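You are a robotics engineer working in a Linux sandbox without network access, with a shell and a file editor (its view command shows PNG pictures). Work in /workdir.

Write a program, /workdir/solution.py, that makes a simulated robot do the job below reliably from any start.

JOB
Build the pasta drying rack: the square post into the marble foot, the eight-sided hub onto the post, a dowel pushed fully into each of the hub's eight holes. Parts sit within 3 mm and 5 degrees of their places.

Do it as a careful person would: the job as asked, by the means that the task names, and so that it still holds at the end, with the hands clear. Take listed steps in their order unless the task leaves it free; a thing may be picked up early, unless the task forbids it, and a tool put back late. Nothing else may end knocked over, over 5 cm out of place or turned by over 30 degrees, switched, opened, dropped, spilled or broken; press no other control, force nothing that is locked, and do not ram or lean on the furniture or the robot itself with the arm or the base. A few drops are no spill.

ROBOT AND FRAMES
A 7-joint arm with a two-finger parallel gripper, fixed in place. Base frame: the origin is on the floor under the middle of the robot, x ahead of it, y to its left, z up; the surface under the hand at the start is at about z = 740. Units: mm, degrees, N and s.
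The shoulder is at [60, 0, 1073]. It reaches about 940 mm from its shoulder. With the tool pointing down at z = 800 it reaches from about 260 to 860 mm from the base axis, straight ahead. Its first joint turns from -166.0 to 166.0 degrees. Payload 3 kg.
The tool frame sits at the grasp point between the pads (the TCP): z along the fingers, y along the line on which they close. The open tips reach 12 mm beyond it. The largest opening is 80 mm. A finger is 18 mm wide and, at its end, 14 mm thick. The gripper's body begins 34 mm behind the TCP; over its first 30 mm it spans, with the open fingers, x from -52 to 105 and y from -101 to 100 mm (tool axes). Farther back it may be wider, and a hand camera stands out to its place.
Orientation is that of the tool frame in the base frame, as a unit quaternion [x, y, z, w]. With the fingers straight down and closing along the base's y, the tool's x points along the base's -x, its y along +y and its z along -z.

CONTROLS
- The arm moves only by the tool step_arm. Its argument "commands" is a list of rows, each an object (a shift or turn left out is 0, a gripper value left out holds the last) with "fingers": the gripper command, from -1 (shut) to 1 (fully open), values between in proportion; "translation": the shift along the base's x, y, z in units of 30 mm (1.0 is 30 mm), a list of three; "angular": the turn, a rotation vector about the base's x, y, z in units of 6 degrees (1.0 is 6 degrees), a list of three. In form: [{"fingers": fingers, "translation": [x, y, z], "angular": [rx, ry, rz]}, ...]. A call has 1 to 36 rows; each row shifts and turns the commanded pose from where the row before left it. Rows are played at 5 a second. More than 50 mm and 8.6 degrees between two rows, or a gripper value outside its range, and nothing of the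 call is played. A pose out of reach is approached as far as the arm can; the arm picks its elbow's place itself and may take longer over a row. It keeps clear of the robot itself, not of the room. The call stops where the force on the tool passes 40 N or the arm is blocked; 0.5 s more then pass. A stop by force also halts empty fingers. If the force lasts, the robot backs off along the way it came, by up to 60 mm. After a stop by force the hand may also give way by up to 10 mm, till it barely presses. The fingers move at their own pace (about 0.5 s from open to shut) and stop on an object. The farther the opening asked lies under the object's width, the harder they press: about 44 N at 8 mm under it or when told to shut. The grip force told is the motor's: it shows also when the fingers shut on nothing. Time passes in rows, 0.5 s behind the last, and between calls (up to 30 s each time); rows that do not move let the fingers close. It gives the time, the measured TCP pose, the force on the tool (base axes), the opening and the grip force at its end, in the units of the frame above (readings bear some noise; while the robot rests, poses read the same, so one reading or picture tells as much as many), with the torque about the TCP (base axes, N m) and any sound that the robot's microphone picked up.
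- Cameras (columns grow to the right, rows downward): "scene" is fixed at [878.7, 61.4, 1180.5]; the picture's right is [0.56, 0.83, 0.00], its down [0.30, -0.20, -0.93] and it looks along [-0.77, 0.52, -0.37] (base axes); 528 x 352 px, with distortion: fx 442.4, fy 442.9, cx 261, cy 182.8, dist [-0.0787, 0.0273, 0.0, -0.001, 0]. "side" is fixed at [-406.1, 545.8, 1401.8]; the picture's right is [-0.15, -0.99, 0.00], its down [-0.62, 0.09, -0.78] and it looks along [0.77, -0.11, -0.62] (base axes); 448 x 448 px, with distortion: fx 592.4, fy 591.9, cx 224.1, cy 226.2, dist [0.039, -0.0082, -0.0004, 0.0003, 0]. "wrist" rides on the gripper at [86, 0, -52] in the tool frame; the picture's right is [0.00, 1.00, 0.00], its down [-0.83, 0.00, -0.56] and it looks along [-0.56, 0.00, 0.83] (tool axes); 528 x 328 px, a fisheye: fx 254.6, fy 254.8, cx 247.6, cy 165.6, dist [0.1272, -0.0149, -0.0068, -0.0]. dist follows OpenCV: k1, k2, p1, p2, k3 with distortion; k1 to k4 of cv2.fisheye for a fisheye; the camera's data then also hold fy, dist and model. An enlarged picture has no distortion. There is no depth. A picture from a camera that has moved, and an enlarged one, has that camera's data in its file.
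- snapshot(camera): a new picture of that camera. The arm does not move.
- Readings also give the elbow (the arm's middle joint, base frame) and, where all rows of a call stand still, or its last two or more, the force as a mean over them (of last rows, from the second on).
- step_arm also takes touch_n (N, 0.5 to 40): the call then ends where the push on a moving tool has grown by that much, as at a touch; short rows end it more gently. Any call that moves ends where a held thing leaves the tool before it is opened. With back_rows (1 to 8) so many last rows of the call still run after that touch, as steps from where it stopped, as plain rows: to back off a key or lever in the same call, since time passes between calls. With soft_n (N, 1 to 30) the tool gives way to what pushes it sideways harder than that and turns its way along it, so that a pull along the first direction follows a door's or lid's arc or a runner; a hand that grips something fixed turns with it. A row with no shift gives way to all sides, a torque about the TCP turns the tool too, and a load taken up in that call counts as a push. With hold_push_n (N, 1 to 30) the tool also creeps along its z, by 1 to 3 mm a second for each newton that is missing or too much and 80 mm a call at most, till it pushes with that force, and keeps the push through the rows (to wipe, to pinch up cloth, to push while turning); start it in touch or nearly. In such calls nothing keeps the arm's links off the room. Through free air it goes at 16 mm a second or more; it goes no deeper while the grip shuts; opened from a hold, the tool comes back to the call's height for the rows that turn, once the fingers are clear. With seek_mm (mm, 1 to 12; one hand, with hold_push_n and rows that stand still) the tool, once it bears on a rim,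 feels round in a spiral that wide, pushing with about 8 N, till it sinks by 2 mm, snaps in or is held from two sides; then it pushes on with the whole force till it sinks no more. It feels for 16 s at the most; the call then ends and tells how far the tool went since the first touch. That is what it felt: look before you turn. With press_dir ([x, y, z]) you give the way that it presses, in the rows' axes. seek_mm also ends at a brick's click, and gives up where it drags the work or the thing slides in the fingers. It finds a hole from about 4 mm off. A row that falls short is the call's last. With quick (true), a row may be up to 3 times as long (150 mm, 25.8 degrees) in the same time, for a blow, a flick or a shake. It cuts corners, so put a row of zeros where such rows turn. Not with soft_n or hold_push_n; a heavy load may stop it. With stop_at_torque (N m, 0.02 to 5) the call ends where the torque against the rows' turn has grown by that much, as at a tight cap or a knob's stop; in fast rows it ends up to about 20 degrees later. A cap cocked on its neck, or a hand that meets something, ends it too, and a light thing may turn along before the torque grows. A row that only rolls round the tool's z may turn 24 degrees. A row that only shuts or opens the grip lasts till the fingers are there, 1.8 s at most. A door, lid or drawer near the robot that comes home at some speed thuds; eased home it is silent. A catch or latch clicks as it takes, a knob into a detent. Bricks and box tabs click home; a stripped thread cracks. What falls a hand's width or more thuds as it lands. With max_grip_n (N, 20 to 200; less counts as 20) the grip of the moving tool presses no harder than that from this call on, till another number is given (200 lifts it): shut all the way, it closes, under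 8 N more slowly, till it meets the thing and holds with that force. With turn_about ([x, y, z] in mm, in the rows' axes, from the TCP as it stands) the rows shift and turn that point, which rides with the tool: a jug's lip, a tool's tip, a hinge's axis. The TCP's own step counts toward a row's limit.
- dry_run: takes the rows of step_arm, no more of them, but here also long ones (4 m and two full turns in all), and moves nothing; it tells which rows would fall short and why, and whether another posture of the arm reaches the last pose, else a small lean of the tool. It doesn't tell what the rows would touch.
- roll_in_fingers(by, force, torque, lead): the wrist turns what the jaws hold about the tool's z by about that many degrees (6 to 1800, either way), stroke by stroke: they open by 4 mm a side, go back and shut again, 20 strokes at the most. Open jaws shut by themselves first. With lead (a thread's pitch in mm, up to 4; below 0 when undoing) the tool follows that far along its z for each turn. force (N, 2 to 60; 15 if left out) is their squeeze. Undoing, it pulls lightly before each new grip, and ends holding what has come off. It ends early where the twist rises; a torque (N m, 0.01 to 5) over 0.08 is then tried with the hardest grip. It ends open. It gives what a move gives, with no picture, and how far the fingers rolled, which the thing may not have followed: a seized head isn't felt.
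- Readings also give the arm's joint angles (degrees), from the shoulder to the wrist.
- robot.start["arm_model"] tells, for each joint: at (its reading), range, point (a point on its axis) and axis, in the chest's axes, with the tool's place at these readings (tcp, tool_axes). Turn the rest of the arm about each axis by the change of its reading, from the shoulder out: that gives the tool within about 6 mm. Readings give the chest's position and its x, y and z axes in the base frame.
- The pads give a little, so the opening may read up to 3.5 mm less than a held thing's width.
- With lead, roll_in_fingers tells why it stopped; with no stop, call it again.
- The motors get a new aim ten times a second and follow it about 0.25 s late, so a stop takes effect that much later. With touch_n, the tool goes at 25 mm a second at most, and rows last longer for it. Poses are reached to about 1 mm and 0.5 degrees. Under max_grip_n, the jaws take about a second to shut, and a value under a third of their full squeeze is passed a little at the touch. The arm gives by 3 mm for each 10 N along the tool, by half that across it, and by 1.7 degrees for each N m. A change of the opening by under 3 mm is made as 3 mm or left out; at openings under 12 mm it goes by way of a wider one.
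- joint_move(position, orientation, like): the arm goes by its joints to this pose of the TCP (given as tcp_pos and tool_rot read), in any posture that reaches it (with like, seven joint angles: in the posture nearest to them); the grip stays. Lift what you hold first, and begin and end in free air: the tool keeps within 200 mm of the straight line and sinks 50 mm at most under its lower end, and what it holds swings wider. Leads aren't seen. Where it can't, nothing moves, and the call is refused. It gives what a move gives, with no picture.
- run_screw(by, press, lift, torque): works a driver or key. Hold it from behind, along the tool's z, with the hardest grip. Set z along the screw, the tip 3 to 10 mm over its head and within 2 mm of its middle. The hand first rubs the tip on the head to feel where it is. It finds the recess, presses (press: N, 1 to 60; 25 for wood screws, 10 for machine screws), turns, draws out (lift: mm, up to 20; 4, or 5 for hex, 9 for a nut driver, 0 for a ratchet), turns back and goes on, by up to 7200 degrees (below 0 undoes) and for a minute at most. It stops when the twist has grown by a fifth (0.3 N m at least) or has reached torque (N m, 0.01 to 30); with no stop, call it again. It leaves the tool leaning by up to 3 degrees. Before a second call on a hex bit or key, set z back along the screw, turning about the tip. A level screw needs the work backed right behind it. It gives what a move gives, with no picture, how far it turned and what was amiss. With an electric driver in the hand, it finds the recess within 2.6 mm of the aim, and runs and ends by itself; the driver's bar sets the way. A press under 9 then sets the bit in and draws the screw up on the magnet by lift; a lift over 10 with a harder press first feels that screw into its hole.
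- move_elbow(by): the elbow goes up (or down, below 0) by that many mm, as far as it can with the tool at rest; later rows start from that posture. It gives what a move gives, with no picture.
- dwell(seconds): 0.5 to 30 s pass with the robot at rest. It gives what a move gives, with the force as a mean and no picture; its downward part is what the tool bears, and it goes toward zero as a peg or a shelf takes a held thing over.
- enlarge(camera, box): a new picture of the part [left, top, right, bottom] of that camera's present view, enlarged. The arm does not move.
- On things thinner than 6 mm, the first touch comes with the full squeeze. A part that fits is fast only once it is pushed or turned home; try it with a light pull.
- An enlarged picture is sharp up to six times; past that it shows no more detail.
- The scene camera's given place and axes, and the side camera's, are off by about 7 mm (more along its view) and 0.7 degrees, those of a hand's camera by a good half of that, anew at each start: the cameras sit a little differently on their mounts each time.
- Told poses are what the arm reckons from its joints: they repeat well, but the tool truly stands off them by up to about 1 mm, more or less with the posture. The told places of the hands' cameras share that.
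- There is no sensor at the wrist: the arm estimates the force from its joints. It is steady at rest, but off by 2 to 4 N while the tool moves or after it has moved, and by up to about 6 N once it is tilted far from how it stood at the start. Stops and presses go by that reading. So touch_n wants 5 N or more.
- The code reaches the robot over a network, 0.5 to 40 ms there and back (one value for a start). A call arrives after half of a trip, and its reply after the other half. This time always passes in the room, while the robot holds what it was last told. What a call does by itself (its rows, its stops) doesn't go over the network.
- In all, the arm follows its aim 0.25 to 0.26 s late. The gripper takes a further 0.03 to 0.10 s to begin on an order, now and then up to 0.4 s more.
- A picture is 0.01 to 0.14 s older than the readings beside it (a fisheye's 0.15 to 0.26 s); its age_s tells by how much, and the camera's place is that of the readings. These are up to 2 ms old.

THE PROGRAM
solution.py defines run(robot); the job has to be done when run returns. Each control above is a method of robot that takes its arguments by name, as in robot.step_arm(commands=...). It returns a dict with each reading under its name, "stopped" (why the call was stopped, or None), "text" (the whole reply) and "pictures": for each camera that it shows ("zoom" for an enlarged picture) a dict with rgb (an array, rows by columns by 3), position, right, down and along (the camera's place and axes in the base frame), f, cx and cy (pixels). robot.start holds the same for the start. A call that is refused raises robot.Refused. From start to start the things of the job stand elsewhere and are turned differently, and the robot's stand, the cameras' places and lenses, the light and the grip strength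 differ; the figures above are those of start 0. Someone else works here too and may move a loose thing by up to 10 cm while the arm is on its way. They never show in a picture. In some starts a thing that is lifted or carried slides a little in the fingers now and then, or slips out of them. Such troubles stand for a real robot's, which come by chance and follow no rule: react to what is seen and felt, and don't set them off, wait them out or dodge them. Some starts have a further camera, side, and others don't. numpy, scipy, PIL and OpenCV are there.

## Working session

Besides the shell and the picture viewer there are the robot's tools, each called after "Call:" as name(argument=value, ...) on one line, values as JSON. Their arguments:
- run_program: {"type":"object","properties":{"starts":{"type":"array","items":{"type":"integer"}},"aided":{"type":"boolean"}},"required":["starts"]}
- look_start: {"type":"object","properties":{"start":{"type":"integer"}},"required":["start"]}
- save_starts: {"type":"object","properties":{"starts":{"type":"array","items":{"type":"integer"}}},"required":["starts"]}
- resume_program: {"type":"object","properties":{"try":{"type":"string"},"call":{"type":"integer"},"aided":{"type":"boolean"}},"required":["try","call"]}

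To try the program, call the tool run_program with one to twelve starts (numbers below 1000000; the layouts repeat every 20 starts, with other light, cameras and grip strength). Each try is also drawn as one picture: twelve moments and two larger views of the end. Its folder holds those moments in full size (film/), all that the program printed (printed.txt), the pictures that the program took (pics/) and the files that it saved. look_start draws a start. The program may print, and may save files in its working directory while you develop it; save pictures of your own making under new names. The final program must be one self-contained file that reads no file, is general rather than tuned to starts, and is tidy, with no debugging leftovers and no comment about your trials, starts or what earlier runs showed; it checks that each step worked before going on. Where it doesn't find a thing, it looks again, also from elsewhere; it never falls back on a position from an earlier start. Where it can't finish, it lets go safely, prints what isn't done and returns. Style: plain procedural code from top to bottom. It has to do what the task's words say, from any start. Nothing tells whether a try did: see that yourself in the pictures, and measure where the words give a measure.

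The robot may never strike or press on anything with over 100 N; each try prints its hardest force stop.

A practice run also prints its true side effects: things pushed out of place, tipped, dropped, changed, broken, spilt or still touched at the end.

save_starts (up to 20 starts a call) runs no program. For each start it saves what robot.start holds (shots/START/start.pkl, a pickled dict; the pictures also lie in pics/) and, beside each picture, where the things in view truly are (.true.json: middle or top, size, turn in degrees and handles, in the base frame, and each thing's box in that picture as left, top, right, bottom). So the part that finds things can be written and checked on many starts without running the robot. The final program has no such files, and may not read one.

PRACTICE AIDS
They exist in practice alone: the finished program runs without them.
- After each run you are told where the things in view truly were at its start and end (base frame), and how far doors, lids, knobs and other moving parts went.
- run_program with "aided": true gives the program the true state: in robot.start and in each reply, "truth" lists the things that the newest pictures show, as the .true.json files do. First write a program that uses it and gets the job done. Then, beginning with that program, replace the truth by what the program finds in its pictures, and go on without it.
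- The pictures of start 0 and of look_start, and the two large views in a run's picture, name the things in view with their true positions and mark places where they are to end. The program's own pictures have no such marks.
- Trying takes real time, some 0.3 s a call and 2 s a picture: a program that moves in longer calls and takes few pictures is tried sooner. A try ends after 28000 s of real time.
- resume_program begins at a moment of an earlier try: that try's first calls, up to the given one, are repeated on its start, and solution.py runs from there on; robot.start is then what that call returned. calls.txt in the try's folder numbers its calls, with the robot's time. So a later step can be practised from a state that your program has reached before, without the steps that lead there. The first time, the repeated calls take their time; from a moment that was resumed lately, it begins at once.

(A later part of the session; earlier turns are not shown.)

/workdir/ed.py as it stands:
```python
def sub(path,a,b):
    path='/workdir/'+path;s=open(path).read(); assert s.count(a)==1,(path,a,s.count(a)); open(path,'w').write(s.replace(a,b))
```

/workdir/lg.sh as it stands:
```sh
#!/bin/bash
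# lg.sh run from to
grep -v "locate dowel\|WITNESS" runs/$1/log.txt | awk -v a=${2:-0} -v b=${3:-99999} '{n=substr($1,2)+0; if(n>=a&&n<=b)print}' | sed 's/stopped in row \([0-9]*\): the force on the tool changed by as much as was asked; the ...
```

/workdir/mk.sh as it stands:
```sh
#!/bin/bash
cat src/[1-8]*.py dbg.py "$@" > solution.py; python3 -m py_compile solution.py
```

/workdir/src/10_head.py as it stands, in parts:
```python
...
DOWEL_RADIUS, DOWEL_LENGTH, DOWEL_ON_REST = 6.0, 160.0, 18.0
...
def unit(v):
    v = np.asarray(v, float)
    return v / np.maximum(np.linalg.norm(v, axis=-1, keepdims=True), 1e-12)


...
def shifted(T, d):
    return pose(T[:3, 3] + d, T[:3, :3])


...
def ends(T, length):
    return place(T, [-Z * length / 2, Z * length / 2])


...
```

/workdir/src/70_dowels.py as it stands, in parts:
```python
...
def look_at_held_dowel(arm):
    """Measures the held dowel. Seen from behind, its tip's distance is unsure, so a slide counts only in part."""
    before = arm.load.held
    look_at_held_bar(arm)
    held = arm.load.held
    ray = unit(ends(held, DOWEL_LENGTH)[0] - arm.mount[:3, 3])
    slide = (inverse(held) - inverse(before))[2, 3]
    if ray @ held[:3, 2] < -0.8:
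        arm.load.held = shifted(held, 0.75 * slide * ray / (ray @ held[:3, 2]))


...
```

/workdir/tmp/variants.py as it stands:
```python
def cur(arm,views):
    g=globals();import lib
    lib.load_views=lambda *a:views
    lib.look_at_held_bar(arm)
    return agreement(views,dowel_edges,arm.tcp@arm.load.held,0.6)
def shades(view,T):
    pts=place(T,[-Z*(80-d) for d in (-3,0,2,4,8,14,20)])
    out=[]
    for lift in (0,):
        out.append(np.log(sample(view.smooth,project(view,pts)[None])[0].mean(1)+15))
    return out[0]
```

```bash
cd /workdir; cat > tmp/e.py <<'EOF'
from ed import sub
sub('src/70_dowels.py','''    ray = unit(ends(held, DOWEL_LENGTH)[0] - arm.mount[:3, 3])
''','''    ray = unit(ends(held, DOWEL_LENGTH)[0] - (arm.mount @ arm.mount_error)[:3, 3])
''')
sub('src/70_dowels.py','''shifted(held, 0.75 * slide * ray / (ray @ held[:3, 2]))''','''shifted(held, (slide - np.clip(slide / 4, -1.5, 1.5)) * ray / (ray @ held[:3, 2]))''')
EOF
PYTHONPATH=$PYTHONPATH:. python3 tmp/e.py; cat >> tmp/variants.py <<'EOF'
def full(arm,views):
    import lib
    lib.load_views=lambda *a:views
    lib.look_at_held_dowel(arm)
    return 1
EOF
(python3 t31.py full 9 0 > tmp/a0.txt &  python3 t31.py full 5 1 > tmp/a1.txt; wait); cat tmp/a0.txt tmp/a1.txt; W=200 ./lg.sh 033_start61 190 300 | grep -v "jump\|spoke\|locate hub" | head -20;  W=200 ./lg.sh 033_start67 170 290 | grep -v "jump\|spoke\|locate hub" | head -20
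```

```text
full 033_start54 _0522 [[-0.7, -0.7, 0.2, 1.0], [-0.8, -0.6, 0.2, 1.0], [-1.6, -0.6, 0.2, 1.0], [1.9, -1.4, 0.5, 1.0]]
full along sd 0.78 max 2.5; y sd 0.58; spread along 0.82 y 0.11 perp 0.08; q 1.00; t 0.95
full along sd 0.71 max 2.7; y sd 0.62; spread along 0.67 y 0.03 perp 0.05; q 1.00; t 0.94
[192 269s]   close_in [622.5 429.9 758.6] z[-0.626, 0.779, 0.001] x-49.9 moved [-0.2 -0.1 -0.3] q 0.94 d060 d061 
[197 277s]   grasped dowel miss [-0.17 -0.33  0.67] [-0.02 -0.14 -0.13] op 10.9 F [-1.25  0.32  0.64] q [39. 51.  1. 90. -2. 35. 92.]
[199 280s]    STOPPED step_arm {} stopped in row 6: the held thing left the tool F [-0.8, 0.3, -0.8] tcp [605.6, 449.3, 905.1]
[199 280s]     heard: thud
[199 280s] !! TROUBLE the dowel slipped out of the fingers ['build', 'pick_dowel', 'rise', 'move', 'glide', 'note'] q 0.94 d062 d063
[199 280s] == survey cpu 14
[205 294s] == inspect_rack cpu 15
[224 297s]   holes {2: 22.9}
[241 305s] == pick_dowel cpu 19
[241 305s]   plan grip [579.5 482.1 766.9] z[0.011, 0.2, -0.98] x-48.4 held [25.7  0.   4.4] z[0.99, 0.0, -0.139] x-180.0 q [  37.   30.    5.  117.   13.   26. -101.] merit 19
[249 322s]   close_in [600.8 457.4 758.7] z[-0.651, 0.746, 0.144] x-51.6 moved [ 4.4 -6.6 -0.2] q 0.92 d096 d097 
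[249 322s]   plan grip [584.7 475.2 768.2] z[-0.131, 0.257, -0.957] x-48.3 held [25.7  0.   2.4] z[0.99, 0.0, -0.139] x-180.0 q [  32.   32.    7.  112.   22.   35. -111.] merit 19
[254 329s]   close_in [601.5 457.4 758.4] z[-0.651, 0.746, 0.143] x-51.6 moved [ 0.7  0.  -0.3] q 0.97 d098 d099 
[258 335s]    STOPPED step_arm {'touch_n': 8} row 9 touch F [-0.7, 0.1, 0.7] tcp [586.6, 474.1, 774.7]
[259 337s] !! TROUBLE the hand met something on its way to the dowel ['build', 'pick_dowel', 'grasp'] q 0.97 d100 d101
[259 337s] == survey cpu 21
[265 347s] == inspect_rack cpu 21
[284 350s]   holes {2: 22.4}
[300 359s] == pick_dowel cpu 26
[300 359s]   plan grip [579.7 483.  764.9] z[0.014, 0.198, -0.98] x-48.8 held [25.7  0.   2.4] z[0.99, 0.0, -0.139] x-180.0 q [  37.   30.    5.  117.   13.   26. -100.] merit 19
[172 216s]   close_in [501.4 505.5 759.2] z[-0.604, 0.797, -0.001] x127.6 moved [-0.4  0.5  1.2] q 0.91 d073 d074 
[177 224s]   grasped dowel miss [-0.32  0.94  0.53] [-0.26  0.24 -0.16] op 10.8 F [0.73 1.05 0.61] q [49. 46.  1. 99. 12. 30. 93.]
[179 227s]    STOPPED step_arm {} stopped in row 5: the held thing left the tool F [0.4, -0.7, -0.7] tcp [485.9, 525.8, 905.5]
[179 227s]     heard: thud
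[179 227s] !! TROUBLE the dowel slipped out of the fingers ['build', 'pick_dowel', 'rise', 'move', 'glide', 'note'] q 0.91 d075 d076
[179 227s] == survey cpu 16
[185 240s] == inspect_rack cpu 17
[204 244s]   holes {}
[221 252s] == pick_dowel cpu 22
[221 252s]   plan grip [470.2 547.5 763.7] z[-0.014, 0.147, -0.989] x124.1 held [-25.7   0.    2.4] z[-0.99, 0.0, -0.139] x-0.0 q [ 53.  28.   2. 120.  11.  26. 101.] merit 18
[229 274s]   close_in [482.1 529.4 760.4] z[-0.541, 0.838, -0.072] x124.1 moved [-2.4  2.7  2.4] q 0.96 d109 d110 
[229 274s]   plan grip [466.7 549.5 768.3] z[0.136, 0.17, -0.976] x124.5 held [-25.7   0.    6.4] z[-0.99, 0.0, -0.139] x-0.0 q [ 65.  27.  -8. 125.   7.  16. 108.] merit 10
[234 282s]   close_in [481.8 529.3 760.6] z[-0.542, 0.837, -0.071] x124.1 moved [-0.3 -0.1  0.2] q 0.97 d111 d112 
[238 289s]    STOPPED step_arm {'touch_n': 8} row 8 touch F [0.7, 0.1, 0.6] tcp [465.5, 547.5, 776.6]
[239 291s] !! TROUBLE the hand met something on its way to the dowel ['build', 'pick_dowel', 'grasp'] q 0.97 d113 d114
[239 291s] == survey cpu 24
[245 305s] == inspect_rack cpu 24
[264 308s]   holes {}
```

```bash
cd /workdir; ./mk.sh; ls drops.txt resume.txt 2>&1 | cut -c1-60; cp -r src old/src_034
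```

```text
ls: cannot access 'drops.txt': No such file or directory
ls: cannot access 'resume.txt': No such file or directory
```

Call:
run_program(starts=[70,71,72,73,74,75,76,77,79,80,81,82])

```text
start 70: the program ran to its end; ended at 1047 s after 803 calls; force stops 0; side effects: none; picture: runs/034_start70/film.png
truly, at the start (base frame, mm): marble foot middle [309.0, 564.0, 767.0], turned -47.0 degrees; square post middle [427.0, 646.0, 752.0], turned -49.0 degrees; eight-sided hub middle [195.0, 451.0, 779.0], turned 118.0 degrees; dowel middle [303.0, 306.0, 758.0], turned 40.0 degrees; dowel middle [330.0, 328.0, 758.0], turned 40.0 degrees; dowel middle [356.0, 349.0, 758.0], turned 40.0 degrees; dowel middle [382.0, 371.0, 758.0], turned 40.0 degrees; dowel middle [408.0, 393.0, 758.0], turned 40.0 degrees; dowel middle [434.0, 415.0, 758.0], turned 40.0 degrees; dowel middle [460.0, 437.0, 758.0], turned 40.0 degrees; dowel middle [486.0, 458.0, 758.0], turned 40.0 degrees; whey pan middle [544.0, 219.0, 751.0], turned 45.0 degrees; dowel rest middle [395.0, 383.0, 749.0], turned -50.0 degrees; curd mould middle [615.0, 78.0, 773.0], turned 45.0 degrees; follower disc middle [700.0, 163.0, 754.0], turned 45.0 degrees
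truly, at the end (base frame, mm): marble foot middle [310.0, 563.0, 767.0], turned -48.0 degrees; square post middle [310.0, 563.0, 866.0], turned 132.0 degrees; eight-sided hub middle [310.0, 563.0, 997.0], turned 132.0 degrees; dowel middle [305.0, 465.0, 995.0], turned 10.0 degrees; dowel middle [376.0, 490.0, 995.0], turned 58.0 degrees; dowel middle [237.0, 497.0, 995.0], turned -36.0 degrees; dowel middle [408.0, 558.0, 995.0], turned 102.0 degrees; dowel middle [383.0, 629.0, 996.0], turned 150.0 degrees; dowel middle [212.0, 568.0, 995.0], turned -80.0 degrees; dowel middle [314.0, 661.0, 995.0], turned 178.0 degrees; dowel middle [244.0, 636.0, 995.0], turned -123.0 degrees
truly, parts that move: brown mailer right inner wall turns from 90 (shut) to 0 (open) degrees: 0 at the start, 0 to 0 on the way, 0 at the end; brown mailer right wall top turns from 90 (shut) to 0 (open) degrees: 0 at the start, 0 to 0 on the way, 0 at the end; brown mailer right outer wall turns from 90 (shut) to 0 (open) degrees: -0 at the start, -0 to -0 on the way, -0 at the end; brown mailer right back ear turns from 90 (shut) to 0 (open) degrees: 0 at the start, 0 to 0 on the way, 0 at the end; brown mailer right lid wing turns from 90 (shut) to 0 (open) degrees: 0 at the start, 0 to 0 on the way, 0 at the end; brown mailer right front ear turns from 90 (shut) to 0 (open) degrees: -0 at the start, -0 to -0 on the way, -0 at the end
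Trouble: the dowel slipped out of the fingers.
Trouble: the dowel slipped out of the fingers.
The rack is built.

start 71: the program ran to its end; ended at 757 s after 551 calls; force stops 0; side effects: none; picture: runs/034_start71/film.png
truly, at the start (base frame, mm): marble foot middle [186.0, 573.0, 767.0], turned -40.0 degrees; square post middle [350.0, 670.0, 752.0], turned -44.0 degrees; eight-sided hub middle [98.0, 441.0, 779.0], turned 61.0 degrees; dowel middle [263.0, 304.0, 758.0], turned 48.0 degrees; dowel middle [286.0, 329.0, 758.0], turned 48.0 degrees; dowel middle [309.0, 354.0, 758.0], turned 48.0 degrees; dowel middle [331.0, 379.0, 758.0], turned 48.0 degrees; dowel middle [354.0, 404.0, 758.0], turned 48.0 degrees; dowel middle [377.0, 430.0, 758.0], turned 48.0 degrees; dowel middle [400.0, 455.0, 758.0], turned 48.0 degrees; dowel middle [423.0, 480.0, 758.0], turned 48.0 degrees; dowel rest middle [343.0, 393.0, 749.0], turned -42.0 degrees; whey pan middle [438.0, 255.0, 751.0], turned 45.0 degrees; curd mould middle [509.0, 113.0, 773.0], turned 45.0 degrees; follower disc middle [594.0, 198.0, 754.0], turned 45.0 degrees; press base middle [640.0, 435.0, 856.0], turned 45.0 degrees
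truly, at the end (base frame, mm): marble foot middle [186.0, 573.0, 767.0], turned -39.0 degrees; square post middle [186.0, 573.0, 866.0], turned 141.0 degrees; eight-sided hub middle [186.0, 573.0, 997.0], turned 51.0 degrees; dowel middle [196.0, 475.0, 996.0], turned 11.0 degrees; dowel middle [262.0, 511.0, 995.0], turned 65.0 degrees; dowel middle [283.0, 583.0, 995.0], turned 112.0 degrees; dowel middle [123.0, 497.0, 995.0], turned -26.0 degrees; dowel middle [248.0, 649.0, 995.0], turned 157.0 degrees; dowel middle [88.0, 564.0, 995.0], turned -70.0 degrees; dowel middle [175.0, 671.0, 995.0], turned -162.0 degrees; dowel middle [110.0, 635.0, 996.0], turned -111.0 degrees
truly, parts that move: brown mailer right inner wall turns from 90 (shut) to 0 (open) degrees: 0 at the start, 0 to 0 on the way, 0 at the end; brown mailer right wall top turns from 90 (shut) to 0 (open) degrees: 0 at the start, 0 to 0 on the way, 0 at the end; brown mailer right outer wall turns from 90 (shut) to 0 (open) degrees: -0 at the start, -0 to -0 on the way, -0 at the end; brown mailer right back ear turns from 90 (shut) to 0 (open) degrees: 0 at the start, 0 to 0 on the way, 0 at the end; brown mailer right lid wing turns from 90 (shut) to 0 (open) degrees: 0 at the start, 0 to 0 on the way, 0 at the end; brown mailer right front ear turns from 90 (shut) to 0 (open) degrees: -0 at the start, -0 to -0 on the way, -0 at the end
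Trouble: the dowel slipped out of the fingers.
The rack is built.

start 72: the program ran to its end; ended at 823 s after 564 calls; force stops 0; side effects: none; picture: runs/034_start72/film.png
truly, at the start (base frame, mm): marble foot middle [261.0, 665.0, 767.0], turned -153.0 degrees; square post middle [373.0, 750.0, 752.0], turned -36.0 degrees; eight-sided hub middle [179.0, 508.0, 779.0], turned 120.0 degrees; dowel middle [278.0, 393.0, 758.0], turned 37.0 degrees; dowel middle [305.0, 413.0, 758.0], turned 37.0 degrees; dowel middle [332.0, 433.0, 758.0], turned 37.0 degrees; dowel middle [360.0, 454.0, 758.0], turned 37.0 degrees; dowel middle [387.0, 474.0, 758.0], turned 37.0 degrees; dowel middle [414.0, 494.0, 758.0], turned 37.0 degrees; dowel middle [442.0, 514.0, 758.0], turned 37.0 degrees; dowel middle [469.0, 535.0, 758.0], turned 37.0 degrees
truly, at the end (base frame, mm): marble foot middle [261.0, 665.0, 767.0], turned -153.0 degrees; square post middle [261.0, 665.0, 866.0], turned 117.0 degrees; eight-sided hub middle [261.0, 665.0, 997.0], turned 117.0 degrees; dowel middle [305.0, 577.0, 996.0], turned 77.0 degrees; dowel middle [230.0, 571.0, 995.0], turned -3.0 degrees; dowel middle [354.0, 634.0, 995.0], turned 89.0 degrees; dowel middle [348.0, 709.0, 996.0], turned 122.0 degrees; dowel middle [173.0, 621.0, 995.0], turned -47.0 degrees; dowel middle [291.0, 758.0, 996.0], turned 179.0 degrees; dowel middle [167.0, 695.0, 995.0], turned -92.0 degrees; dowel middle [216.0, 752.0, 996.0], turned 8.0 degrees
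truly, parts that move: brown mailer right inner wall turns from 90 (shut) to 0 (open) degrees: 0 at the start, 0 to 0 on the way, 0 at the end; brown mailer right wall top turns from 90 (shut) to 0 (open) degrees: 0 at the start, 0 to 0 on the way, 0 at the end; brown mailer right outer wall turns from 90 (shut) to 0 (open) degrees: -0 at the start, -0 to -0 on the way, -0 at the end; brown mailer right back ear turns from 90 (shut) to 0 (open) degrees: 0 at the start, 0 to 0 on the way, 0 at the end; brown mailer right front ear turns from 90 (shut) to 0 (open) degrees: -0 at the start, -0 to -0 on the way, -0 at the end; brown mailer right lid wing turns from 90 (shut) to 0 (open) degrees: 0 at the start, 0 to 0 on the way, 0 at the end
The rack is built.

start 73: the program ran to its end; ended at 1189 s after 851 calls; force stops 0; side effects: none; picture: runs/034_start73/film.png
truly, at the start (base frame, mm): marble foot middle [387.0, 641.0, 767.0], turned 50.0 degrees; square post middle [515.0, 712.0, 752.0], turned -41.0 degrees; eight-sided hub middle [225.0, 543.0, 779.0], turned -14.0 degrees; dowel middle [384.0, 356.0, 758.0], turned 39.0 degrees; dowel middle [410.0, 377.0, 758.0], turned 39.0 degrees; dowel middle [436.0, 399.0, 758.0], turned 39.0 degrees; dowel middle [462.0, 421.0, 758.0], turned 39.0 degrees; dowel middle [489.0, 442.0, 758.0], turned 39.0 degrees; dowel middle [515.0, 464.0, 758.0], turned 39.0 degrees; dowel middle [541.0, 485.0, 758.0], turned 39.0 degrees; dowel middle [568.0, 507.0, 758.0], turned 39.0 degrees; curd mould middle [686.0, 149.0, 773.0], turned 45.0 degrees; whey pan middle [615.0, 290.0, 751.0], turned 45.0 degrees; dowel rest middle [476.0, 432.0, 749.0], turned -51.0 degrees; follower disc middle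 [771.0, 234.0, 754.0], turned 45.0 degrees
truly, at the end (base frame, mm): marble foot middle [387.0, 641.0, 767.0], turned 51.0 degrees; square post middle [387.0, 641.0, 866.0], turned 141.0 degrees; eight-sided hub middle [387.0, 641.0, 997.0], turned -39.0 degrees; dowel middle [397.0, 543.0, 996.0], turned 136.0 degrees; dowel middle [463.0, 579.0, 995.0], turned 67.0 degrees; dowel middle [324.0, 565.0, 995.0], turned -23.0 degrees; dowel middle [484.0, 651.0, 996.0], turned 101.0 degrees; dowel middle [449.0, 717.0, 996.0], turned 145.0 degrees; dowel middle [376.0, 739.0, 996.0], turned -18.0 degrees; dowel middle [289.0, 632.0, 995.0], turned -69.0 degrees; dowel middle [310.0, 702.0, 996.0], turned -109.0 degrees
truly, parts that move: brown mailer right inner wall turns from 90 (shut) to 0 (open) degrees: 0 at the start, 0 to 0 on the way, 0 at the end; brown mailer right wall top turns from 90 (shut) to 0 (open) degrees: 0 at the start, 0 to 0 on the way, 0 at the end; brown mailer right outer wall turns from 90 (shut) to 0 (open) degrees: -0 at the start, -0 to -0 on the way, -0 at the end; brown mailer right back ear turns from 90 (shut) to 0 (open) degrees: 0 at the start, 0 to 0 on the way, 0 at the end; brown mailer right front ear turns from 90 (shut) to 0 (open) degrees: -0 at the start, -0 to -0 on the way, -0 at the end; brown mailer right lid wing turns from 90 (shut) to 0 (open) degrees: 0 at the start, 0 to 0 on the way, 0 at the end
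Trouble: the hub didn't go onto the post.
Trouble: the hub didn't go onto the post.
The rack is built.

start 74: the program ran to its end; ended at 798 s after 582 calls; force stops 0; side effects: none; picture: runs/034_start74/film.png
truly, at the start (base frame, mm): marble foot middle [306.0, 636.0, 767.0], turned -50.0 degrees; square post middle [464.0, 683.0, 752.0], turned -36.0 degrees; eight-sided hub middle [204.0, 517.0, 779.0], turned -161.0 degrees; dowel middle [366.0, 346.0, 758.0], turned 53.0 degrees; dowel middle [386.0, 373.0, 758.0], turned 53.0 degrees; dowel middle [407.0, 400.0, 758.0], turned 53.0 degrees; dowel middle [427.0, 427.0, 758.0], turned 53.0 degrees; dowel middle [447.0, 455.0, 758.0], turned 53.0 degrees; dowel middle [468.0, 482.0, 758.0], turned 53.0 degrees; dowel middle [488.0, 509.0, 758.0], turned 53.0 degrees; dowel middle [508.0, 537.0, 758.0], turned 53.0 degrees; brown mailer right front ear middle [20.0, 684.0, 741.0], turned to -0.0 degrees (shut 90.0, open 0.0)
truly, at the end (base frame, mm): marble foot middle [306.0, 637.0, 767.0], turned -50.0 degrees; square post middle [306.0, 637.0, 866.0], turned 130.0 degrees; eight-sided hub middle [306.0, 637.0, 997.0], turned -140.0 degrees; dowel middle [298.0, 539.0, 996.0], turned 15.0 degrees; dowel middle [369.0, 562.0, 995.0], turned 55.0 degrees; dowel middle [403.0, 629.0, 995.0], turned 101.0 degrees; dowel middle [231.0, 574.0, 995.0], turned -34.0 degrees; dowel middle [380.0, 700.0, 995.0], turned 134.0 degrees; dowel middle [314.0, 735.0, 995.0], turned -24.0 degrees; dowel middle [208.0, 647.0, 995.0], turned -80.0 degrees; dowel middle [243.0, 713.0, 995.0], turned -126.0 degrees
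truly, parts that move: brown mailer right front ear turns from 90 (shut) to 0 (open) degrees: -0 at the start, -0 to -0 on the way, -0 at the end; brown mailer right inner wall turns from 90 (shut) to 0 (open) degrees: 0 at the start, 0 to 0 on the way, 0 at the end; brown mailer right wall top turns from 90 (shut) to 0 (open) degrees: 0 at the start, 0 to 0 on the way, 0 at the end; brown mailer right outer wall turns from 90 (shut) to 0 (open) degrees: -0 at the start, -0 to -0 on the way, -0 at the end; brown mailer right back ear turns from 90 (shut) to 0 (open) degrees: 0 at the start, 0 to 0 on the way, 0 at the end; brown mailer right lid wing turns from 90 (shut) to 0 (open) degrees: 0 at the start, 0 to 0 on the way, 0 at the end
The rack is built.

start 75: the program ran to its end; ended at 753 s after 490 calls; force stops 0; side effects: none; picture: runs/034_start75/film.png
truly, at the start (base frame, mm): marble foot middle [340.0, 676.0, 767.0], turned -125.0 degrees; square post middle [465.0, 764.0, 752.0], turned -45.0 degrees; eight-sided hub middle [222.0, 557.0, 779.0], turned -50.0 degrees; dowel middle [384.0, 392.0, 758.0], turned 45.0 degrees; dowel middle [408.0, 416.0, 758.0], turned 45.0 degrees; dowel middle [432.0, 440.0, 758.0], turned 45.0 degrees; dowel middle [456.0, 464.0, 758.0], turned 45.0 degrees; dowel middle [480.0, 488.0, 758.0], turned 45.0 degrees; dowel middle [504.0, 512.0, 758.0], turned 45.0 degrees; dowel middle [528.0, 536.0, 758.0], turned 45.0 degrees; dowel middle [552.0, 560.0, 758.0], turned 45.0 degrees; curd mould middle [650.0, 184.0, 773.0], turned 45.0 degrees
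truly, at the end (base frame, mm): marble foot middle [340.0, 676.0, 767.0], turned -125.0 degrees; square post middle [340.0, 676.0, 866.0], turned 55.0 degrees; eight-sided hub middle [340.0, 676.0, 997.0], turned -35.0 degrees; dowel middle [357.0, 580.0, 996.0], turned 58.0 degrees; dowel middle [420.0, 620.0, 995.0], turned 70.0 degrees; dowel middle [282.0, 597.0, 995.0], turned -23.0 degrees; dowel middle [437.0, 692.0, 996.0], turned 104.0 degrees; dowel middle [396.0, 757.0, 996.0], turned -180.0 degrees; dowel middle [243.0, 658.0, 995.0], turned -64.0 degrees; dowel middle [321.0, 773.0, 996.0], turned -7.0 degrees; dowel middle [258.0, 731.0, 995.0], turned -107.0 degrees
truly, parts that move: brown mailer right inner wall turns from 90 (shut) to 0 (open) degrees: 0 at the start, 0 to 0 on the way, 0 at the end; brown mailer right wall top turns from 90 (shut) to 0 (open) degrees: 0 at the start, 0 to 0 on the way, 0 at the end; brown mailer right outer wall turns from 90 (shut) to 0 (open) degrees: -0 at the start, -0 to -0 on the way, -0 at the end; brown mailer right back ear turns from 90 (shut) to 0 (open) degrees: 0 at the start, 0 to 0 on the way, 0 at the end; brown mailer right front ear turns from 90 (shut) to 0 (open) degrees: -0 at the start, -0 to -0 on the way, -0 at the end; brown mailer right lid wing turns from 90 (shut) to 0 (open) degrees: 0 at the start, 0 to 0 on the way, 0 at the end
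The rack is built.

start 76: the program ran to its end; ended at 744 s after 490 calls; force stops 0; side effects: none; picture: runs/034_start76/film.png
truly, at the start (base frame, mm): marble foot middle [259.0, 593.0, 767.0], turned -115.0 degrees; square post middle [436.0, 639.0, 752.0], turned -45.0 degrees; eight-sided hub middle [167.0, 439.0, 779.0], turned 128.0 degrees; dowel middle [314.0, 287.0, 758.0], turned 53.0 degrees; dowel middle [335.0, 315.0, 758.0], turned 53.0 degrees; dowel middle [355.0, 342.0, 758.0], turned 53.0 degrees; dowel middle [376.0, 369.0, 758.0], turned 53.0 degrees; dowel middle [396.0, 396.0, 758.0], turned 53.0 degrees; dowel middle [417.0, 423.0, 758.0], turned 53.0 degrees; dowel middle [437.0, 450.0, 758.0], turned 53.0 degrees; dowel middle [457.0, 478.0, 758.0], turned 53.0 degrees; dowel rest middle [386.0, 383.0, 749.0], turned -37.0 degrees; whey pan middle [509.0, 255.0, 751.0], turned 45.0 degrees; curd mould middle [580.0, 113.0, 773.0], turned 45.0 degrees
truly, at the end (base frame, mm): marble foot middle [258.0, 594.0, 767.0], turned -117.0 degrees; square post middle [258.0, 594.0, 866.0], turned 153.0 degrees; eight-sided hub middle [258.0, 594.0, 997.0], turned 153.0 degrees; dowel middle [289.0, 501.0, 995.0], turned 31.0 degrees; dowel middle [346.0, 550.0, 995.0], turned 79.0 degrees; dowel middle [214.0, 507.0, 995.0], turned -11.0 degrees; dowel middle [351.0, 625.0, 995.0], turned 125.0 degrees; dowel middle [165.0, 564.0, 995.0], turned -57.0 degrees; dowel middle [301.0, 683.0, 995.0], turned 170.0 degrees; dowel middle [226.0, 687.0, 995.0], turned -145.0 degrees; dowel middle [170.0, 639.0, 996.0], turned -110.0 degrees
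truly, parts that move: brown mailer right inner wall turns from 90 (shut) to 0 (open) degrees: 0 at the start, 0 to 0 on the way, 0 at the end; brown mailer right wall top turns from 90 (shut) to 0 (open) degrees: 0 at the start, 0 to 0 on the way, 0 at the end; brown mailer right outer wall turns from 90 (shut) to 0 (open) degrees: -0 at the start, -0 to -0 on the way, -0 at the end; brown mailer right back ear turns from 90 (shut) to 0 (open) degrees: 0 at the start, 0 to 0 on the way, 0 at the end; brown mailer right lid wing turns from 90 (shut) to 0 (open) degrees: 0 at the start, 0 to 0 on the way, 0 at the end; brown mailer right front ear turns from 90 (shut) to 0 (open) degrees: -0 at the start, -0 to -0 on the way, -0 at the end
The rack is built.

start 77: the program ran to its end; ended at 867 s after 631 calls; force stops 0; side effects: pasta hub on the floor; pasta dowel on the floor; pasta dowel on the floor; pasta dowel on the floor; pasta dowel on the floor; pasta dowel on the floor; picture: runs/034_start77/film.png
truly, at the start (base frame, mm): marble foot middle [320.0, 555.0, 767.0], turned -51.0 degrees; square post middle [491.0, 653.0, 752.0], turned -53.0 degrees; eight-sided hub middle [163.0, 501.0, 779.0], turned 135.0 degrees; dowel middle [388.0, 329.0, 758.0], turned 42.0 degrees; dowel middle [413.0, 352.0, 758.0], turned 42.0 degrees; dowel middle [438.0, 374.0, 758.0], turned 42.0 degrees; dowel middle [464.0, 397.0, 758.0], turned 42.0 degrees; dowel middle [489.0, 420.0, 758.0], turned 42.0 degrees; dowel middle [514.0, 443.0, 758.0], turned 42.0 degrees; dowel middle [540.0, 465.0, 758.0], turned 42.0 degrees; dowel middle [565.0, 488.0, 758.0], turned 42.0 degrees; brown mailer right front ear middle [55.0, 648.0, 741.0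], turned to -0.0 degrees (shut 90.0, open 0.0); brown mailer right inner wall middle [167.0, 660.0, 741.0], turned to 0.0 degrees (shut 90.0, open 0.0); brown mailer right wall top middle [144.0, 682.0, 741.0], turned to 0.0 degrees (shut 90.0, open 0.0); brown mailer right outer wall middle [121.0, 705.0, 741.0], turned to -0.0 degrees (shut 90.0, open 0.0); brown mailer front wall middle [-31.0, 733.0, 741.0], turned to 0.0 degrees (shut 90.0, open 0.0)
truly, at the end (base frame, mm): marble foot middle [346.0, 556.0, 767.0], turned -49.0 degrees; square post middle [262.0, 629.0, 752.0], turned -57.0 degrees; eight-sided hub middle [-395.0, 390.0, 40.0], turned 150.0 degrees; dowel middle [387.0, 328.0, 758.0], turned 42.0 degrees; dowel middle [412.0, 351.0, 758.0], turned 42.0 degrees; dowel middle [437.0, 373.0, 758.0], turned 42.0 degrees; dowel middle [-347.0, 477.0, 35.0], turned 89.0 degrees; dowel middle [-445.0, 305.0, 36.0], turned 155.0 degrees; dowel middle [-488.0, 365.0, 21.0], turned 131.0 degrees; dowel middle [-419.0, 484.0, 21.0], turned 93.0 degrees; dowel middle [-480.0, 439.0, 20.0], turned 101.0 degrees
truly, parts that move: brown mailer right front ear turns from 90 (shut) to 0 (open) degrees: -0 at the start, -0 to -0 on the way, -0 at the end; brown mailer right inner wall turns from 90 (shut) to 0 (open) degrees: 0 at the start, 0 to 0 on the way, 0 at the end; brown mailer right wall top turns from 90 (shut) to 0 (open) degrees: 0 at the start, 0 to 0 on the way, 0 at the end; brown mailer right outer wall turns from 90 (shut) to 0 (open) degrees: -0 at the start, -0 to -0 on the way, -0 at the end; brown mailer front wall turns from 90 (shut) to 0 (open) degrees: 0 at the start, 0 to 0 on the way, 0 at the end; brown mailer right back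 ear turns from 90 (shut) to 0 (open) degrees: 0 at the start, 0 to 0 on the way, 0 at the end; brown mailer right lid wing turns from 90 (shut) to 0 (open) degrees: 0 at the start, 0 to 0 on the way, 0 at the end
Trouble: the hub isn't where it was.
Trouble: the hub is nowhere to be seen.
Trouble: the hub is nowhere to be seen.
Trouble: the hub is nowhere to be seen.
Trouble: the hub is nowhere to be seen.
Trouble: the hub is nowhere to be seen.
Not done: no dowel in 3 of the holes.

start 79: the program ran to its end; ended at 979 s after 717 calls; force stops 0; side effects: none; picture: runs/034_start79/film.png
truly, at the start (base frame, mm): marble foot middle [413.0, 609.0, 767.0], turned 132.0 degrees; square post middle [579.0, 642.0, 752.0], turned -40.0 degrees; eight-sided hub middle [310.0, 465.0, 779.0], turned -130.0 degrees; dowel middle [408.0, 332.0, 758.0], turned 42.0 degrees; dowel middle [434.0, 355.0, 758.0], turned 42.0 degrees; dowel middle [459.0, 377.0, 758.0], turned 42.0 degrees; dowel middle [484.0, 400.0, 758.0], turned 42.0 degrees; dowel middle [510.0, 423.0, 758.0], turned 42.0 degrees; dowel middle [535.0, 445.0, 758.0], turned 42.0 degrees; dowel middle [560.0, 468.0, 758.0], turned 42.0 degrees; dowel middle [586.0, 491.0, 758.0], turned 42.0 degrees; whey pan middle [651.0, 255.0, 751.0], turned 45.0 degrees; curd mould middle [721.0, 113.0, 773.0], turned 45.0 degrees; dowel rest middle [498.0, 412.0, 749.0], turned -48.0 degrees; follower disc middle [806.0, 198.0, 754.0], turned 45.0 degrees
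truly, at the end (base frame, mm): marble foot middle [413.0, 610.0, 767.0], turned 132.0 degrees; square post middle [413.0, 610.0, 866.0], turned 132.0 degrees; eight-sided hub middle [413.0, 610.0, 997.0], turned -138.0 degrees; dowel middle [408.0, 512.0, 995.0], turned 164.0 degrees; dowel middle [479.0, 537.0, 995.0], turned 57.0 degrees; dowel middle [340.0, 544.0, 995.0], turned -32.0 degrees; dowel middle [511.0, 605.0, 996.0], turned 92.0 degrees; dowel middle [485.0, 677.0, 996.0], turned 135.0 degrees; dowel middle [315.0, 614.0, 995.0], turned -80.0 degrees; dowel middle [417.0, 708.0, 996.0], turned -21.0 degrees; dowel middle [347.0, 683.0, 995.0], turned -122.0 degrees
truly, parts that move: brown mailer right inner wall turns from 90 (shut) to 0 (open) degrees: 0 at the start, 0 to 0 on the way, 0 at the end; brown mailer right wall top turns from 90 (shut) to 0 (open) degrees: 0 at the start, 0 to 0 on the way, 0 at the end; brown mailer right front ear turns from 90 (shut) to 0 (open) degrees: -0 at the start, -0 to -0 on the way, -0 at the end; brown mailer right outer wall turns from 90 (shut) to 0 (open) degrees: -0 at the start, -0 to -0 on the way, -0 at the end; brown mailer right back ear turns from 90 (shut) to 0 (open) degrees: 0 at the start, 0 to 0 on the way, 0 at the end; brown mailer right lid wing turns from 90 (shut) to 0 (open) degrees: 0 at the start, 0 to 0 on the way, 0 at the end; brown mailer front wall turns from 90 (shut) to 0 (open) degrees: 0 at the start, 0 to 0 on the way, 0 at the end
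Trouble: the post slipped out of the fingers.
Trouble: the dowel slipped out of the fingers.
Trouble: the dowel slipped out of the fingers.
The rack is built.

start 80: the program ran to its end; ended at 789 s after 550 calls; force stops 0; side effects: none; picture: runs/034_start80/film.png
truly, at the start (base frame, mm): marble foot middle [235.0, 616.0, 767.0], turned -130.0 degrees; square post middle [430.0, 653.0, 752.0], turned -49.0 degrees; eight-sided hub middle [97.0, 537.0, 779.0], turned 43.0 degrees; dowel middle [260.0, 375.0, 758.0], turned 38.0 degrees; dowel middle [287.0, 395.0, 758.0], turned 38.0 degrees; dowel middle [313.0, 416.0, 758.0], turned 38.0 degrees; dowel middle [340.0, 437.0, 758.0], turned 38.0 degrees; dowel middle [367.0, 458.0, 758.0], turned 38.0 degrees; dowel middle [394.0, 478.0, 758.0], turned 38.0 degrees; dowel middle [421.0, 499.0, 758.0], turned 38.0 degrees; dowel middle [448.0, 520.0, 758.0], turned 38.0 degrees; brown mailer right front ear middle [-50.0, 684.0, 741.0], turned to -0.0 degrees (shut 90.0, open 0.0); brown mailer right inner wall middle [61.0, 695.0, 741.0], turned to 0.0 degrees (shut 90.0, open 0.0); brown mailer right wall top middle [38.0, 717.0, 741.0], turned to 0.0 degrees (shut 90.0, open 0.0)
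truly, at the end (base frame, mm): marble foot middle [235.0, 616.0, 767.0], turned -130.0 degrees; square post middle [235.0, 616.0, 866.0], turned 140.0 degrees; eight-sided hub middle [235.0, 617.0, 997.0], turned 50.0 degrees; dowel middle [245.0, 519.0, 996.0], turned 23.0 degrees; dowel middle [311.0, 554.0, 995.0], turned 65.0 degrees; dowel middle [172.0, 541.0, 995.0], turned -26.0 degrees; dowel middle [333.0, 625.0, 995.0], turned 108.0 degrees; dowel middle [298.0, 692.0, 996.0], turned 146.0 degrees; dowel middle [138.0, 609.0, 995.0], turned -73.0 degrees; dowel middle [227.0, 714.0, 996.0], turned -57.0 degrees; dowel middle [161.0, 680.0, 995.0], turned -113.0 degrees
truly, parts that move: brown mailer right front ear turns from 90 (shut) to 0 (open) degrees: -0 at the start, -0 to -0 on the way, -0 at the end; brown mailer right inner wall turns from 90 (shut) to 0 (open) degrees: 0 at the start, 0 to 0 on the way, 0 at the end; brown mailer right wall top turns from 90 (shut) to 0 (open) degrees: 0 at the start, 0 to 0 on the way, 0 at the end; brown mailer right outer wall turns from 90 (shut) to 0 (open) degrees: -0 at the start, -0 to -0 on the way, -0 at the end; brown mailer right back ear turns from 90 (shut) to 0 (open) degrees: 0 at the start, 0 to 0 on the way, 0 at the end; brown mailer right lid wing turns from 90 (shut) to 0 (open) degrees: 0 at the start, 0 to 0 on the way, 0 at the end
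The rack is built.

start 81: the program ran to its end; ended at 829 s after 573 calls; force stops 0; side effects: none; picture: runs/034_start81/film.png
truly, at the start (base frame, mm): marble foot middle [455.0, 577.0, 767.0], turned -48.0 degrees; square post middle [573.0, 650.0, 752.0], turned -47.0 degrees; eight-sided hub middle [300.0, 498.0, 779.0], turned -73.0 degrees; dowel middle [463.0, 301.0, 758.0], turned 39.0 degrees; dowel middle [489.0, 322.0, 758.0], turned 39.0 degrees; dowel middle [516.0, 344.0, 758.0], turned 39.0 degrees; dowel middle [543.0, 365.0, 758.0], turned 39.0 degrees; dowel middle [569.0, 386.0, 758.0], turned 39.0 degrees; dowel middle [596.0, 407.0, 758.0], turned 39.0 degrees; dowel middle [622.0, 429.0, 758.0], turned 39.0 degrees; dowel middle [649.0, 450.0, 758.0], turned 39.0 degrees; dowel rest middle [557.0, 376.0, 749.0], turned -51.0 degrees; brown mailer right inner wall middle [273.0, 624.0, 741.0], turned to 0.0 degrees (shut 90.0, open 0.0); brown mailer right wall top middle [251.0, 647.0, 741.0], turned to 0.0 degrees (shut 90.0, open 0.0); brown mailer right front ear middle [162.0, 613.0, 741.0], turned to -0.0 degrees (shut 90.0, open 0.0); brown mailer right outer wall middle [228.0, 670.0, 741.0], turned to -0.0 degrees (shut 90.0, open 0.0)
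truly, at the end (base frame, mm): marble foot middle [455.0, 579.0, 767.0], turned -47.0 degrees; square post middle [455.0, 579.0, 866.0], turned 133.0 degrees; eight-sided hub middle [455.0, 579.0, 997.0], turned -47.0 degrees; dowel middle [453.0, 481.0, 996.0], turned 20.0 degrees; dowel middle [523.0, 508.0, 995.0], turned 59.0 degrees; dowel middle [553.0, 577.0, 996.0], turned 94.0 degrees; dowel middle [383.0, 512.0, 995.0], turned -31.0 degrees; dowel middle [526.0, 647.0, 996.0], turned 139.0 degrees; dowel middle [357.0, 583.0, 995.0], turned -77.0 degrees; dowel middle [457.0, 677.0, 995.0], turned -16.0 degrees; dowel middle [389.0, 652.0, 995.0], turned -124.0 degrees
truly, parts that move: brown mailer right inner wall turns from 90 (shut) to 0 (open) degrees: 0 at the start, 0 to 0 on the way, 0 at the end; brown mailer right wall top turns from 90 (shut) to 0 (open) degrees: 0 at the start, 0 to 0 on the way, 0 at the end; brown mailer right front ear turns from 90 (shut) to 0 (open) degrees: -0 at the start, -0 to -0 on the way, -0 at the end; brown mailer right outer wall turns from 90 (shut) to 0 (open) degrees: -0 at the start, -0 to -0 on the way, -0 at the end; brown mailer right back ear turns from 90 (shut) to 0 (open) degrees: 0 at the start, 0 to 0 on the way, 0 at the end; brown mailer right lid wing turns from 90 (shut) to 0 (open) degrees: 0 at the start, 0 to 0 on the way, 0 at the end
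Trouble: the fingers didn't get hold of the hub.
The rack is built.

start 82: the program ran to its end; ended at 848 s after 634 calls; force stops 0; side effects: none; picture: runs/034_start82/film.png
truly, at the start (base frame, mm): marble foot middle [277.0, 652.0, 767.0], turned 37.0 degrees; square post middle [382.0, 741.0, 752.0], turned -46.0 degrees; eight-sided hub middle [103.0, 591.0, 779.0], turned 20.0 degrees; dowel middle [286.0, 365.0, 758.0], turned 45.0 degrees; dowel middle [311.0, 389.0, 758.0], turned 45.0 degrees; dowel middle [335.0, 413.0, 758.0], turned 45.0 degrees; dowel middle [359.0, 437.0, 758.0], turned 45.0 degrees; dowel middle [383.0, 461.0, 758.0], turned 45.0 degrees; dowel middle [407.0, 485.0, 758.0], turned 45.0 degrees; dowel middle [431.0, 509.0, 758.0], turned 45.0 degrees; dowel middle [455.0, 533.0, 758.0], turned 45.0 degrees; dowel rest middle [371.0, 450.0, 749.0], turned -45.0 degrees
truly, at the end (base frame, mm): marble foot middle [277.0, 652.0, 767.0], turned 37.0 degrees; square post middle [277.0, 652.0, 866.0], turned 127.0 degrees; eight-sided hub middle [277.0, 652.0, 997.0], turned 37.0 degrees; dowel middle [264.0, 555.0, 995.0], turned 6.0 degrees; dowel middle [336.0, 574.0, 995.0], turned 53.0 degrees; dowel middle [374.0, 639.0, 995.0], turned 97.0 degrees; dowel middle [199.0, 593.0, 995.0], turned -36.0 degrees; dowel middle [355.0, 712.0, 995.0], turned 131.0 degrees; dowel middle [290.0, 751.0, 995.0], turned -174.0 degrees; dowel middle [180.0, 666.0, 995.0], turned -85.0 degrees; dowel middle [216.0, 733.0, 995.0], turned 31.0 degrees
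truly, parts that move: brown mailer right inner wall turns from 90 (shut) to 0 (open) degrees: 0 at the start, 0 to 0 on the way, 0 at the end; brown mailer right wall top turns from 90 (shut) to 0 (open) degrees: 0 at the start, 0 to 0 on the way, 0 at the end; brown mailer right outer wall turns from 90 (shut) to 0 (open) degrees: -0 at the start, -0 to -0 on the way, -0 at the end; brown mailer right back ear turns from 90 (shut) to 0 (open) degrees: 0 at the start, 0 to 0 on the way, 0 at the end; brown mailer right front ear turns from 90 (shut) to 0 (open) degrees: -0 at the start, -0 to -0 on the way, -0 at the end; brown mailer right lid wing turns from 90 (shut) to 0 (open) degrees: 0 at the start, 0 to 0 on the way, 0 at the end
Trouble: the dowel slipped out of the fingers.
Trouble: the hand met something on its way to the dowel.
The rack is built.
```

```bash
cd /workdir; grep -n "TROUBLE\|heard" runs/034_start77/log.txt | head -5 | cut -c1-200; W=230 ./lg.sh 034_start77 280 420 | grep -v "locate hub None" | head -50
```

```text
134:[403 614s] !! TROUBLE the hub isn't where it was ['_run_code', '<module>', 'run', 'run', 'build', 'insert_dowel', 'measure'] q 0.23 d090
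151:[443 657s] !! TROUBLE the hub is nowhere to be seen ['_run_module_as_main', '_run_code', '<module>', 'run', 'run', 'survey', 'find'] q 0.22 d096
162:[463 679s]     heard: thud, thud
170:[483 701s] !! TROUBLE the hub is nowhere to be seen ['_run_module_as_main', '_run_code', '<module>', 'run', 'run', 'survey', 'find'] q 0.53 d103
194:[538 766s] !! TROUBLE the hub is nowhere to be seen ['_run_module_as_main', '_run_code', '<module>', 'run', 'run', 'survey', 'find'] q 0.43 d113
[283 424s]   in hand dowel tip [-52.76   0.06  13.75] change [0.34 0.06 0.28] turn [ 0.01 -0.11 -0.02] op 10.9 q 0.96 d074 d075
[298 444s]   PUSH hole 0 dir -26 len 54 pitch -8 roll 1 from [ 1.3 -0.3  1.6] f0 -0.5 1:-0.4 4:0.2 7:0.3 10:1.5 12:2.3 15:1.5 19:1.6 21:1.6 24:0.6 26:4.4 28:5.3 -> True q [  59.   30.    4.   84.    0.   74. -156.]
[301 449s] == pick_dowel cpu 20
[301 449s]   plan grip [445.1 415.3 763.7] z[-0.04, 0.148, -0.988] x-47.6 held [25.7  0.   2.4] z[0.99, 0.0, -0.139] x-180.0 q [  42.   15.    6.  143.   19.   19. -102.] merit 19
[304 455s]    jump [ 387.  357. 1140.] like [ 45. -16.  -0. 127.   8.  65. -91.] got [ 43. -16.   2. 127.   9.  65. -91.]
[309 464s]   close_in [461.8 396.5 757.2] z[-0.667, 0.745, 0.002] x-48.2 moved [-0.4 -0.4 -0.6] q 0.94 d076 d077 
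[314 472s]   grasped dowel miss [-0.59  0.46  0.63] [-0.15 -0.13 -0.09] op 10.9 F [ 0.53 -1.35 -0.22] q [  44.   34.    4.  124.   18.   18. -102.]
[317 478s] == insert_dowel 4 cpu 21
[318 482s]    jump [ 272.  583. 1140.] like [ 72.   7.  -0. 101.  -6.  66.  35.] got [ 69.   7.   3. 101.  -7.  66.  35.]
[321 485s]   locate hub [318.1 556.8 957.6] z[0.002, 0.025, 1.0] x39.0 moved [-0.1  0.2  0.2] q 0.90 d078 
[325 490s]   in hand dowel tip [-50.76   0.19  13.36] change [ 1.94  0.19 -0.5 ] turn [-0.01 -0.22 -0.09] op 10.9 q 0.87 d079 d080
[340 513s]   PUSH hole 4 dir 154 len 54 pitch -8 roll -1 from [1.2 0.1 2.3] f0 0.7 1:0.7 4:0.0 7:1.2 9:1.9 13:1.6 16:2.2 18:2.4 22:2.0 25:2.6 27:5.9 29:6.6 -> True q [ 65.   4.   4. 125.  -6.  46.  34.]
[343 518s] == pick_dowel cpu 22
[343 518s]   plan grip [419.9 392.6 763.8] z[-0.044, 0.153, -0.987] x-47.6 held [25.7  0.   2.4] z[0.99, 0.0, -0.139] x-180.0 q [  42.   11.    6.  149.   23.   17. -106.] merit 19
[346 524s]    jump [ 362.  334. 1140.] like [ 45. -22.  -0. 133.   9.  65. -91.] got [ 46. -22.  -1. 133.   9.  65. -90.]
[351 533s]   close_in [436.7 373.5 757.5] z[-0.667, 0.745, 0.002] x-48.5 moved [-0.2 -0.6 -0.2] q 0.94 d081 d082 
[356 541s]   grasped dowel miss [-0.62  0.26  0.18] [ 0.23  0.13 -0.06] op 10.9 F [-0.21 -0.25 -0.28] q [  44.   31.    4.  131.   23.   15. -107.]
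[359 547s] == insert_dowel 7 cpu 22
[361 549s]   locate hub [318.1 556.5 958.6] z[-0.016, 0.022, 1.0] x39.0 moved [-0.  -0.3  0.9] q 0.91 d083 
[365 555s]   in hand dowel tip [-52.35   0.17  14.23] change [0.43 0.17 0.37] turn [-0.02 -0.14 -0.12] op 10.9 q 0.96 d084 d085
[373 566s]   PUSH hole 7 dir -71 len 54 pitch -8 roll 1 from [ 0.8 -0.3  2.1] f0 0.8 2:-0.2 3:0.0 5:3.9 8:3.9 -> False q [  54.   22.    3.   96.    5.   65. -119.]
[377 572s]   locate hub [318.8 556.9 957.6] z[-0.018, 0.022, 1.0] x39.5 moved [ 0.7  0.4 -1. ] q 0.87 d086 
[381 578s]   in hand dowel tip [-51.3    0.2   15.74] change [1.33 0.04 1.37] turn [0.   1.97 0.03] op 10.9 q 0.63 d087 d088
[399 606s]   PUSH hole 7 dir -71 len 54 pitch -10 roll 1 from [ 3.6 -0.2  2.3] f0 -0.5 1:1.5 4:1.9 6:4.8 8:4.1 13:2.6 15:2.7 18:3.6 21:5.0 24:3.7 26:5.0 29:5.2 32:5.6 34:6.6 38:7.3 -> False q [  54.   21.    5.   98.    6.   66. -
[403 614s] !! TROUBLE the hub isn't where it was ['_run_code', 'build', 'insert_dowel', 'measure'] q 0.23 d090
[403 614s] == survey cpu 25
[405 618s]    jump [ 292.  499. 1314.] like [  65.  -15.   -0.  108.   -0.   62. -180.] got [  65.  -16.    0.  108.    0.   62. -180.]
[411 624s]    jump [ 127.  546. 1314.] like [  83.  -15.   -0.  108.   -0.   62. -180.] got [  82.  -15.    1.  108.    0.   62. -180.]
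[415 627s]    jump [ 220.  345. 1314.] like [  65.  -45.   -0.  131.   -0.   69. -180.] got [  66.  -45.   -0.  131.   -1.   69. -180.]
[418 631s]    jump [ 480.  253. 1314.] like [  31.  -26.   -0.  118.   -0.   63. -180.] got [  32.  -26.   -1.  118.   -1.   63. -180.]
```

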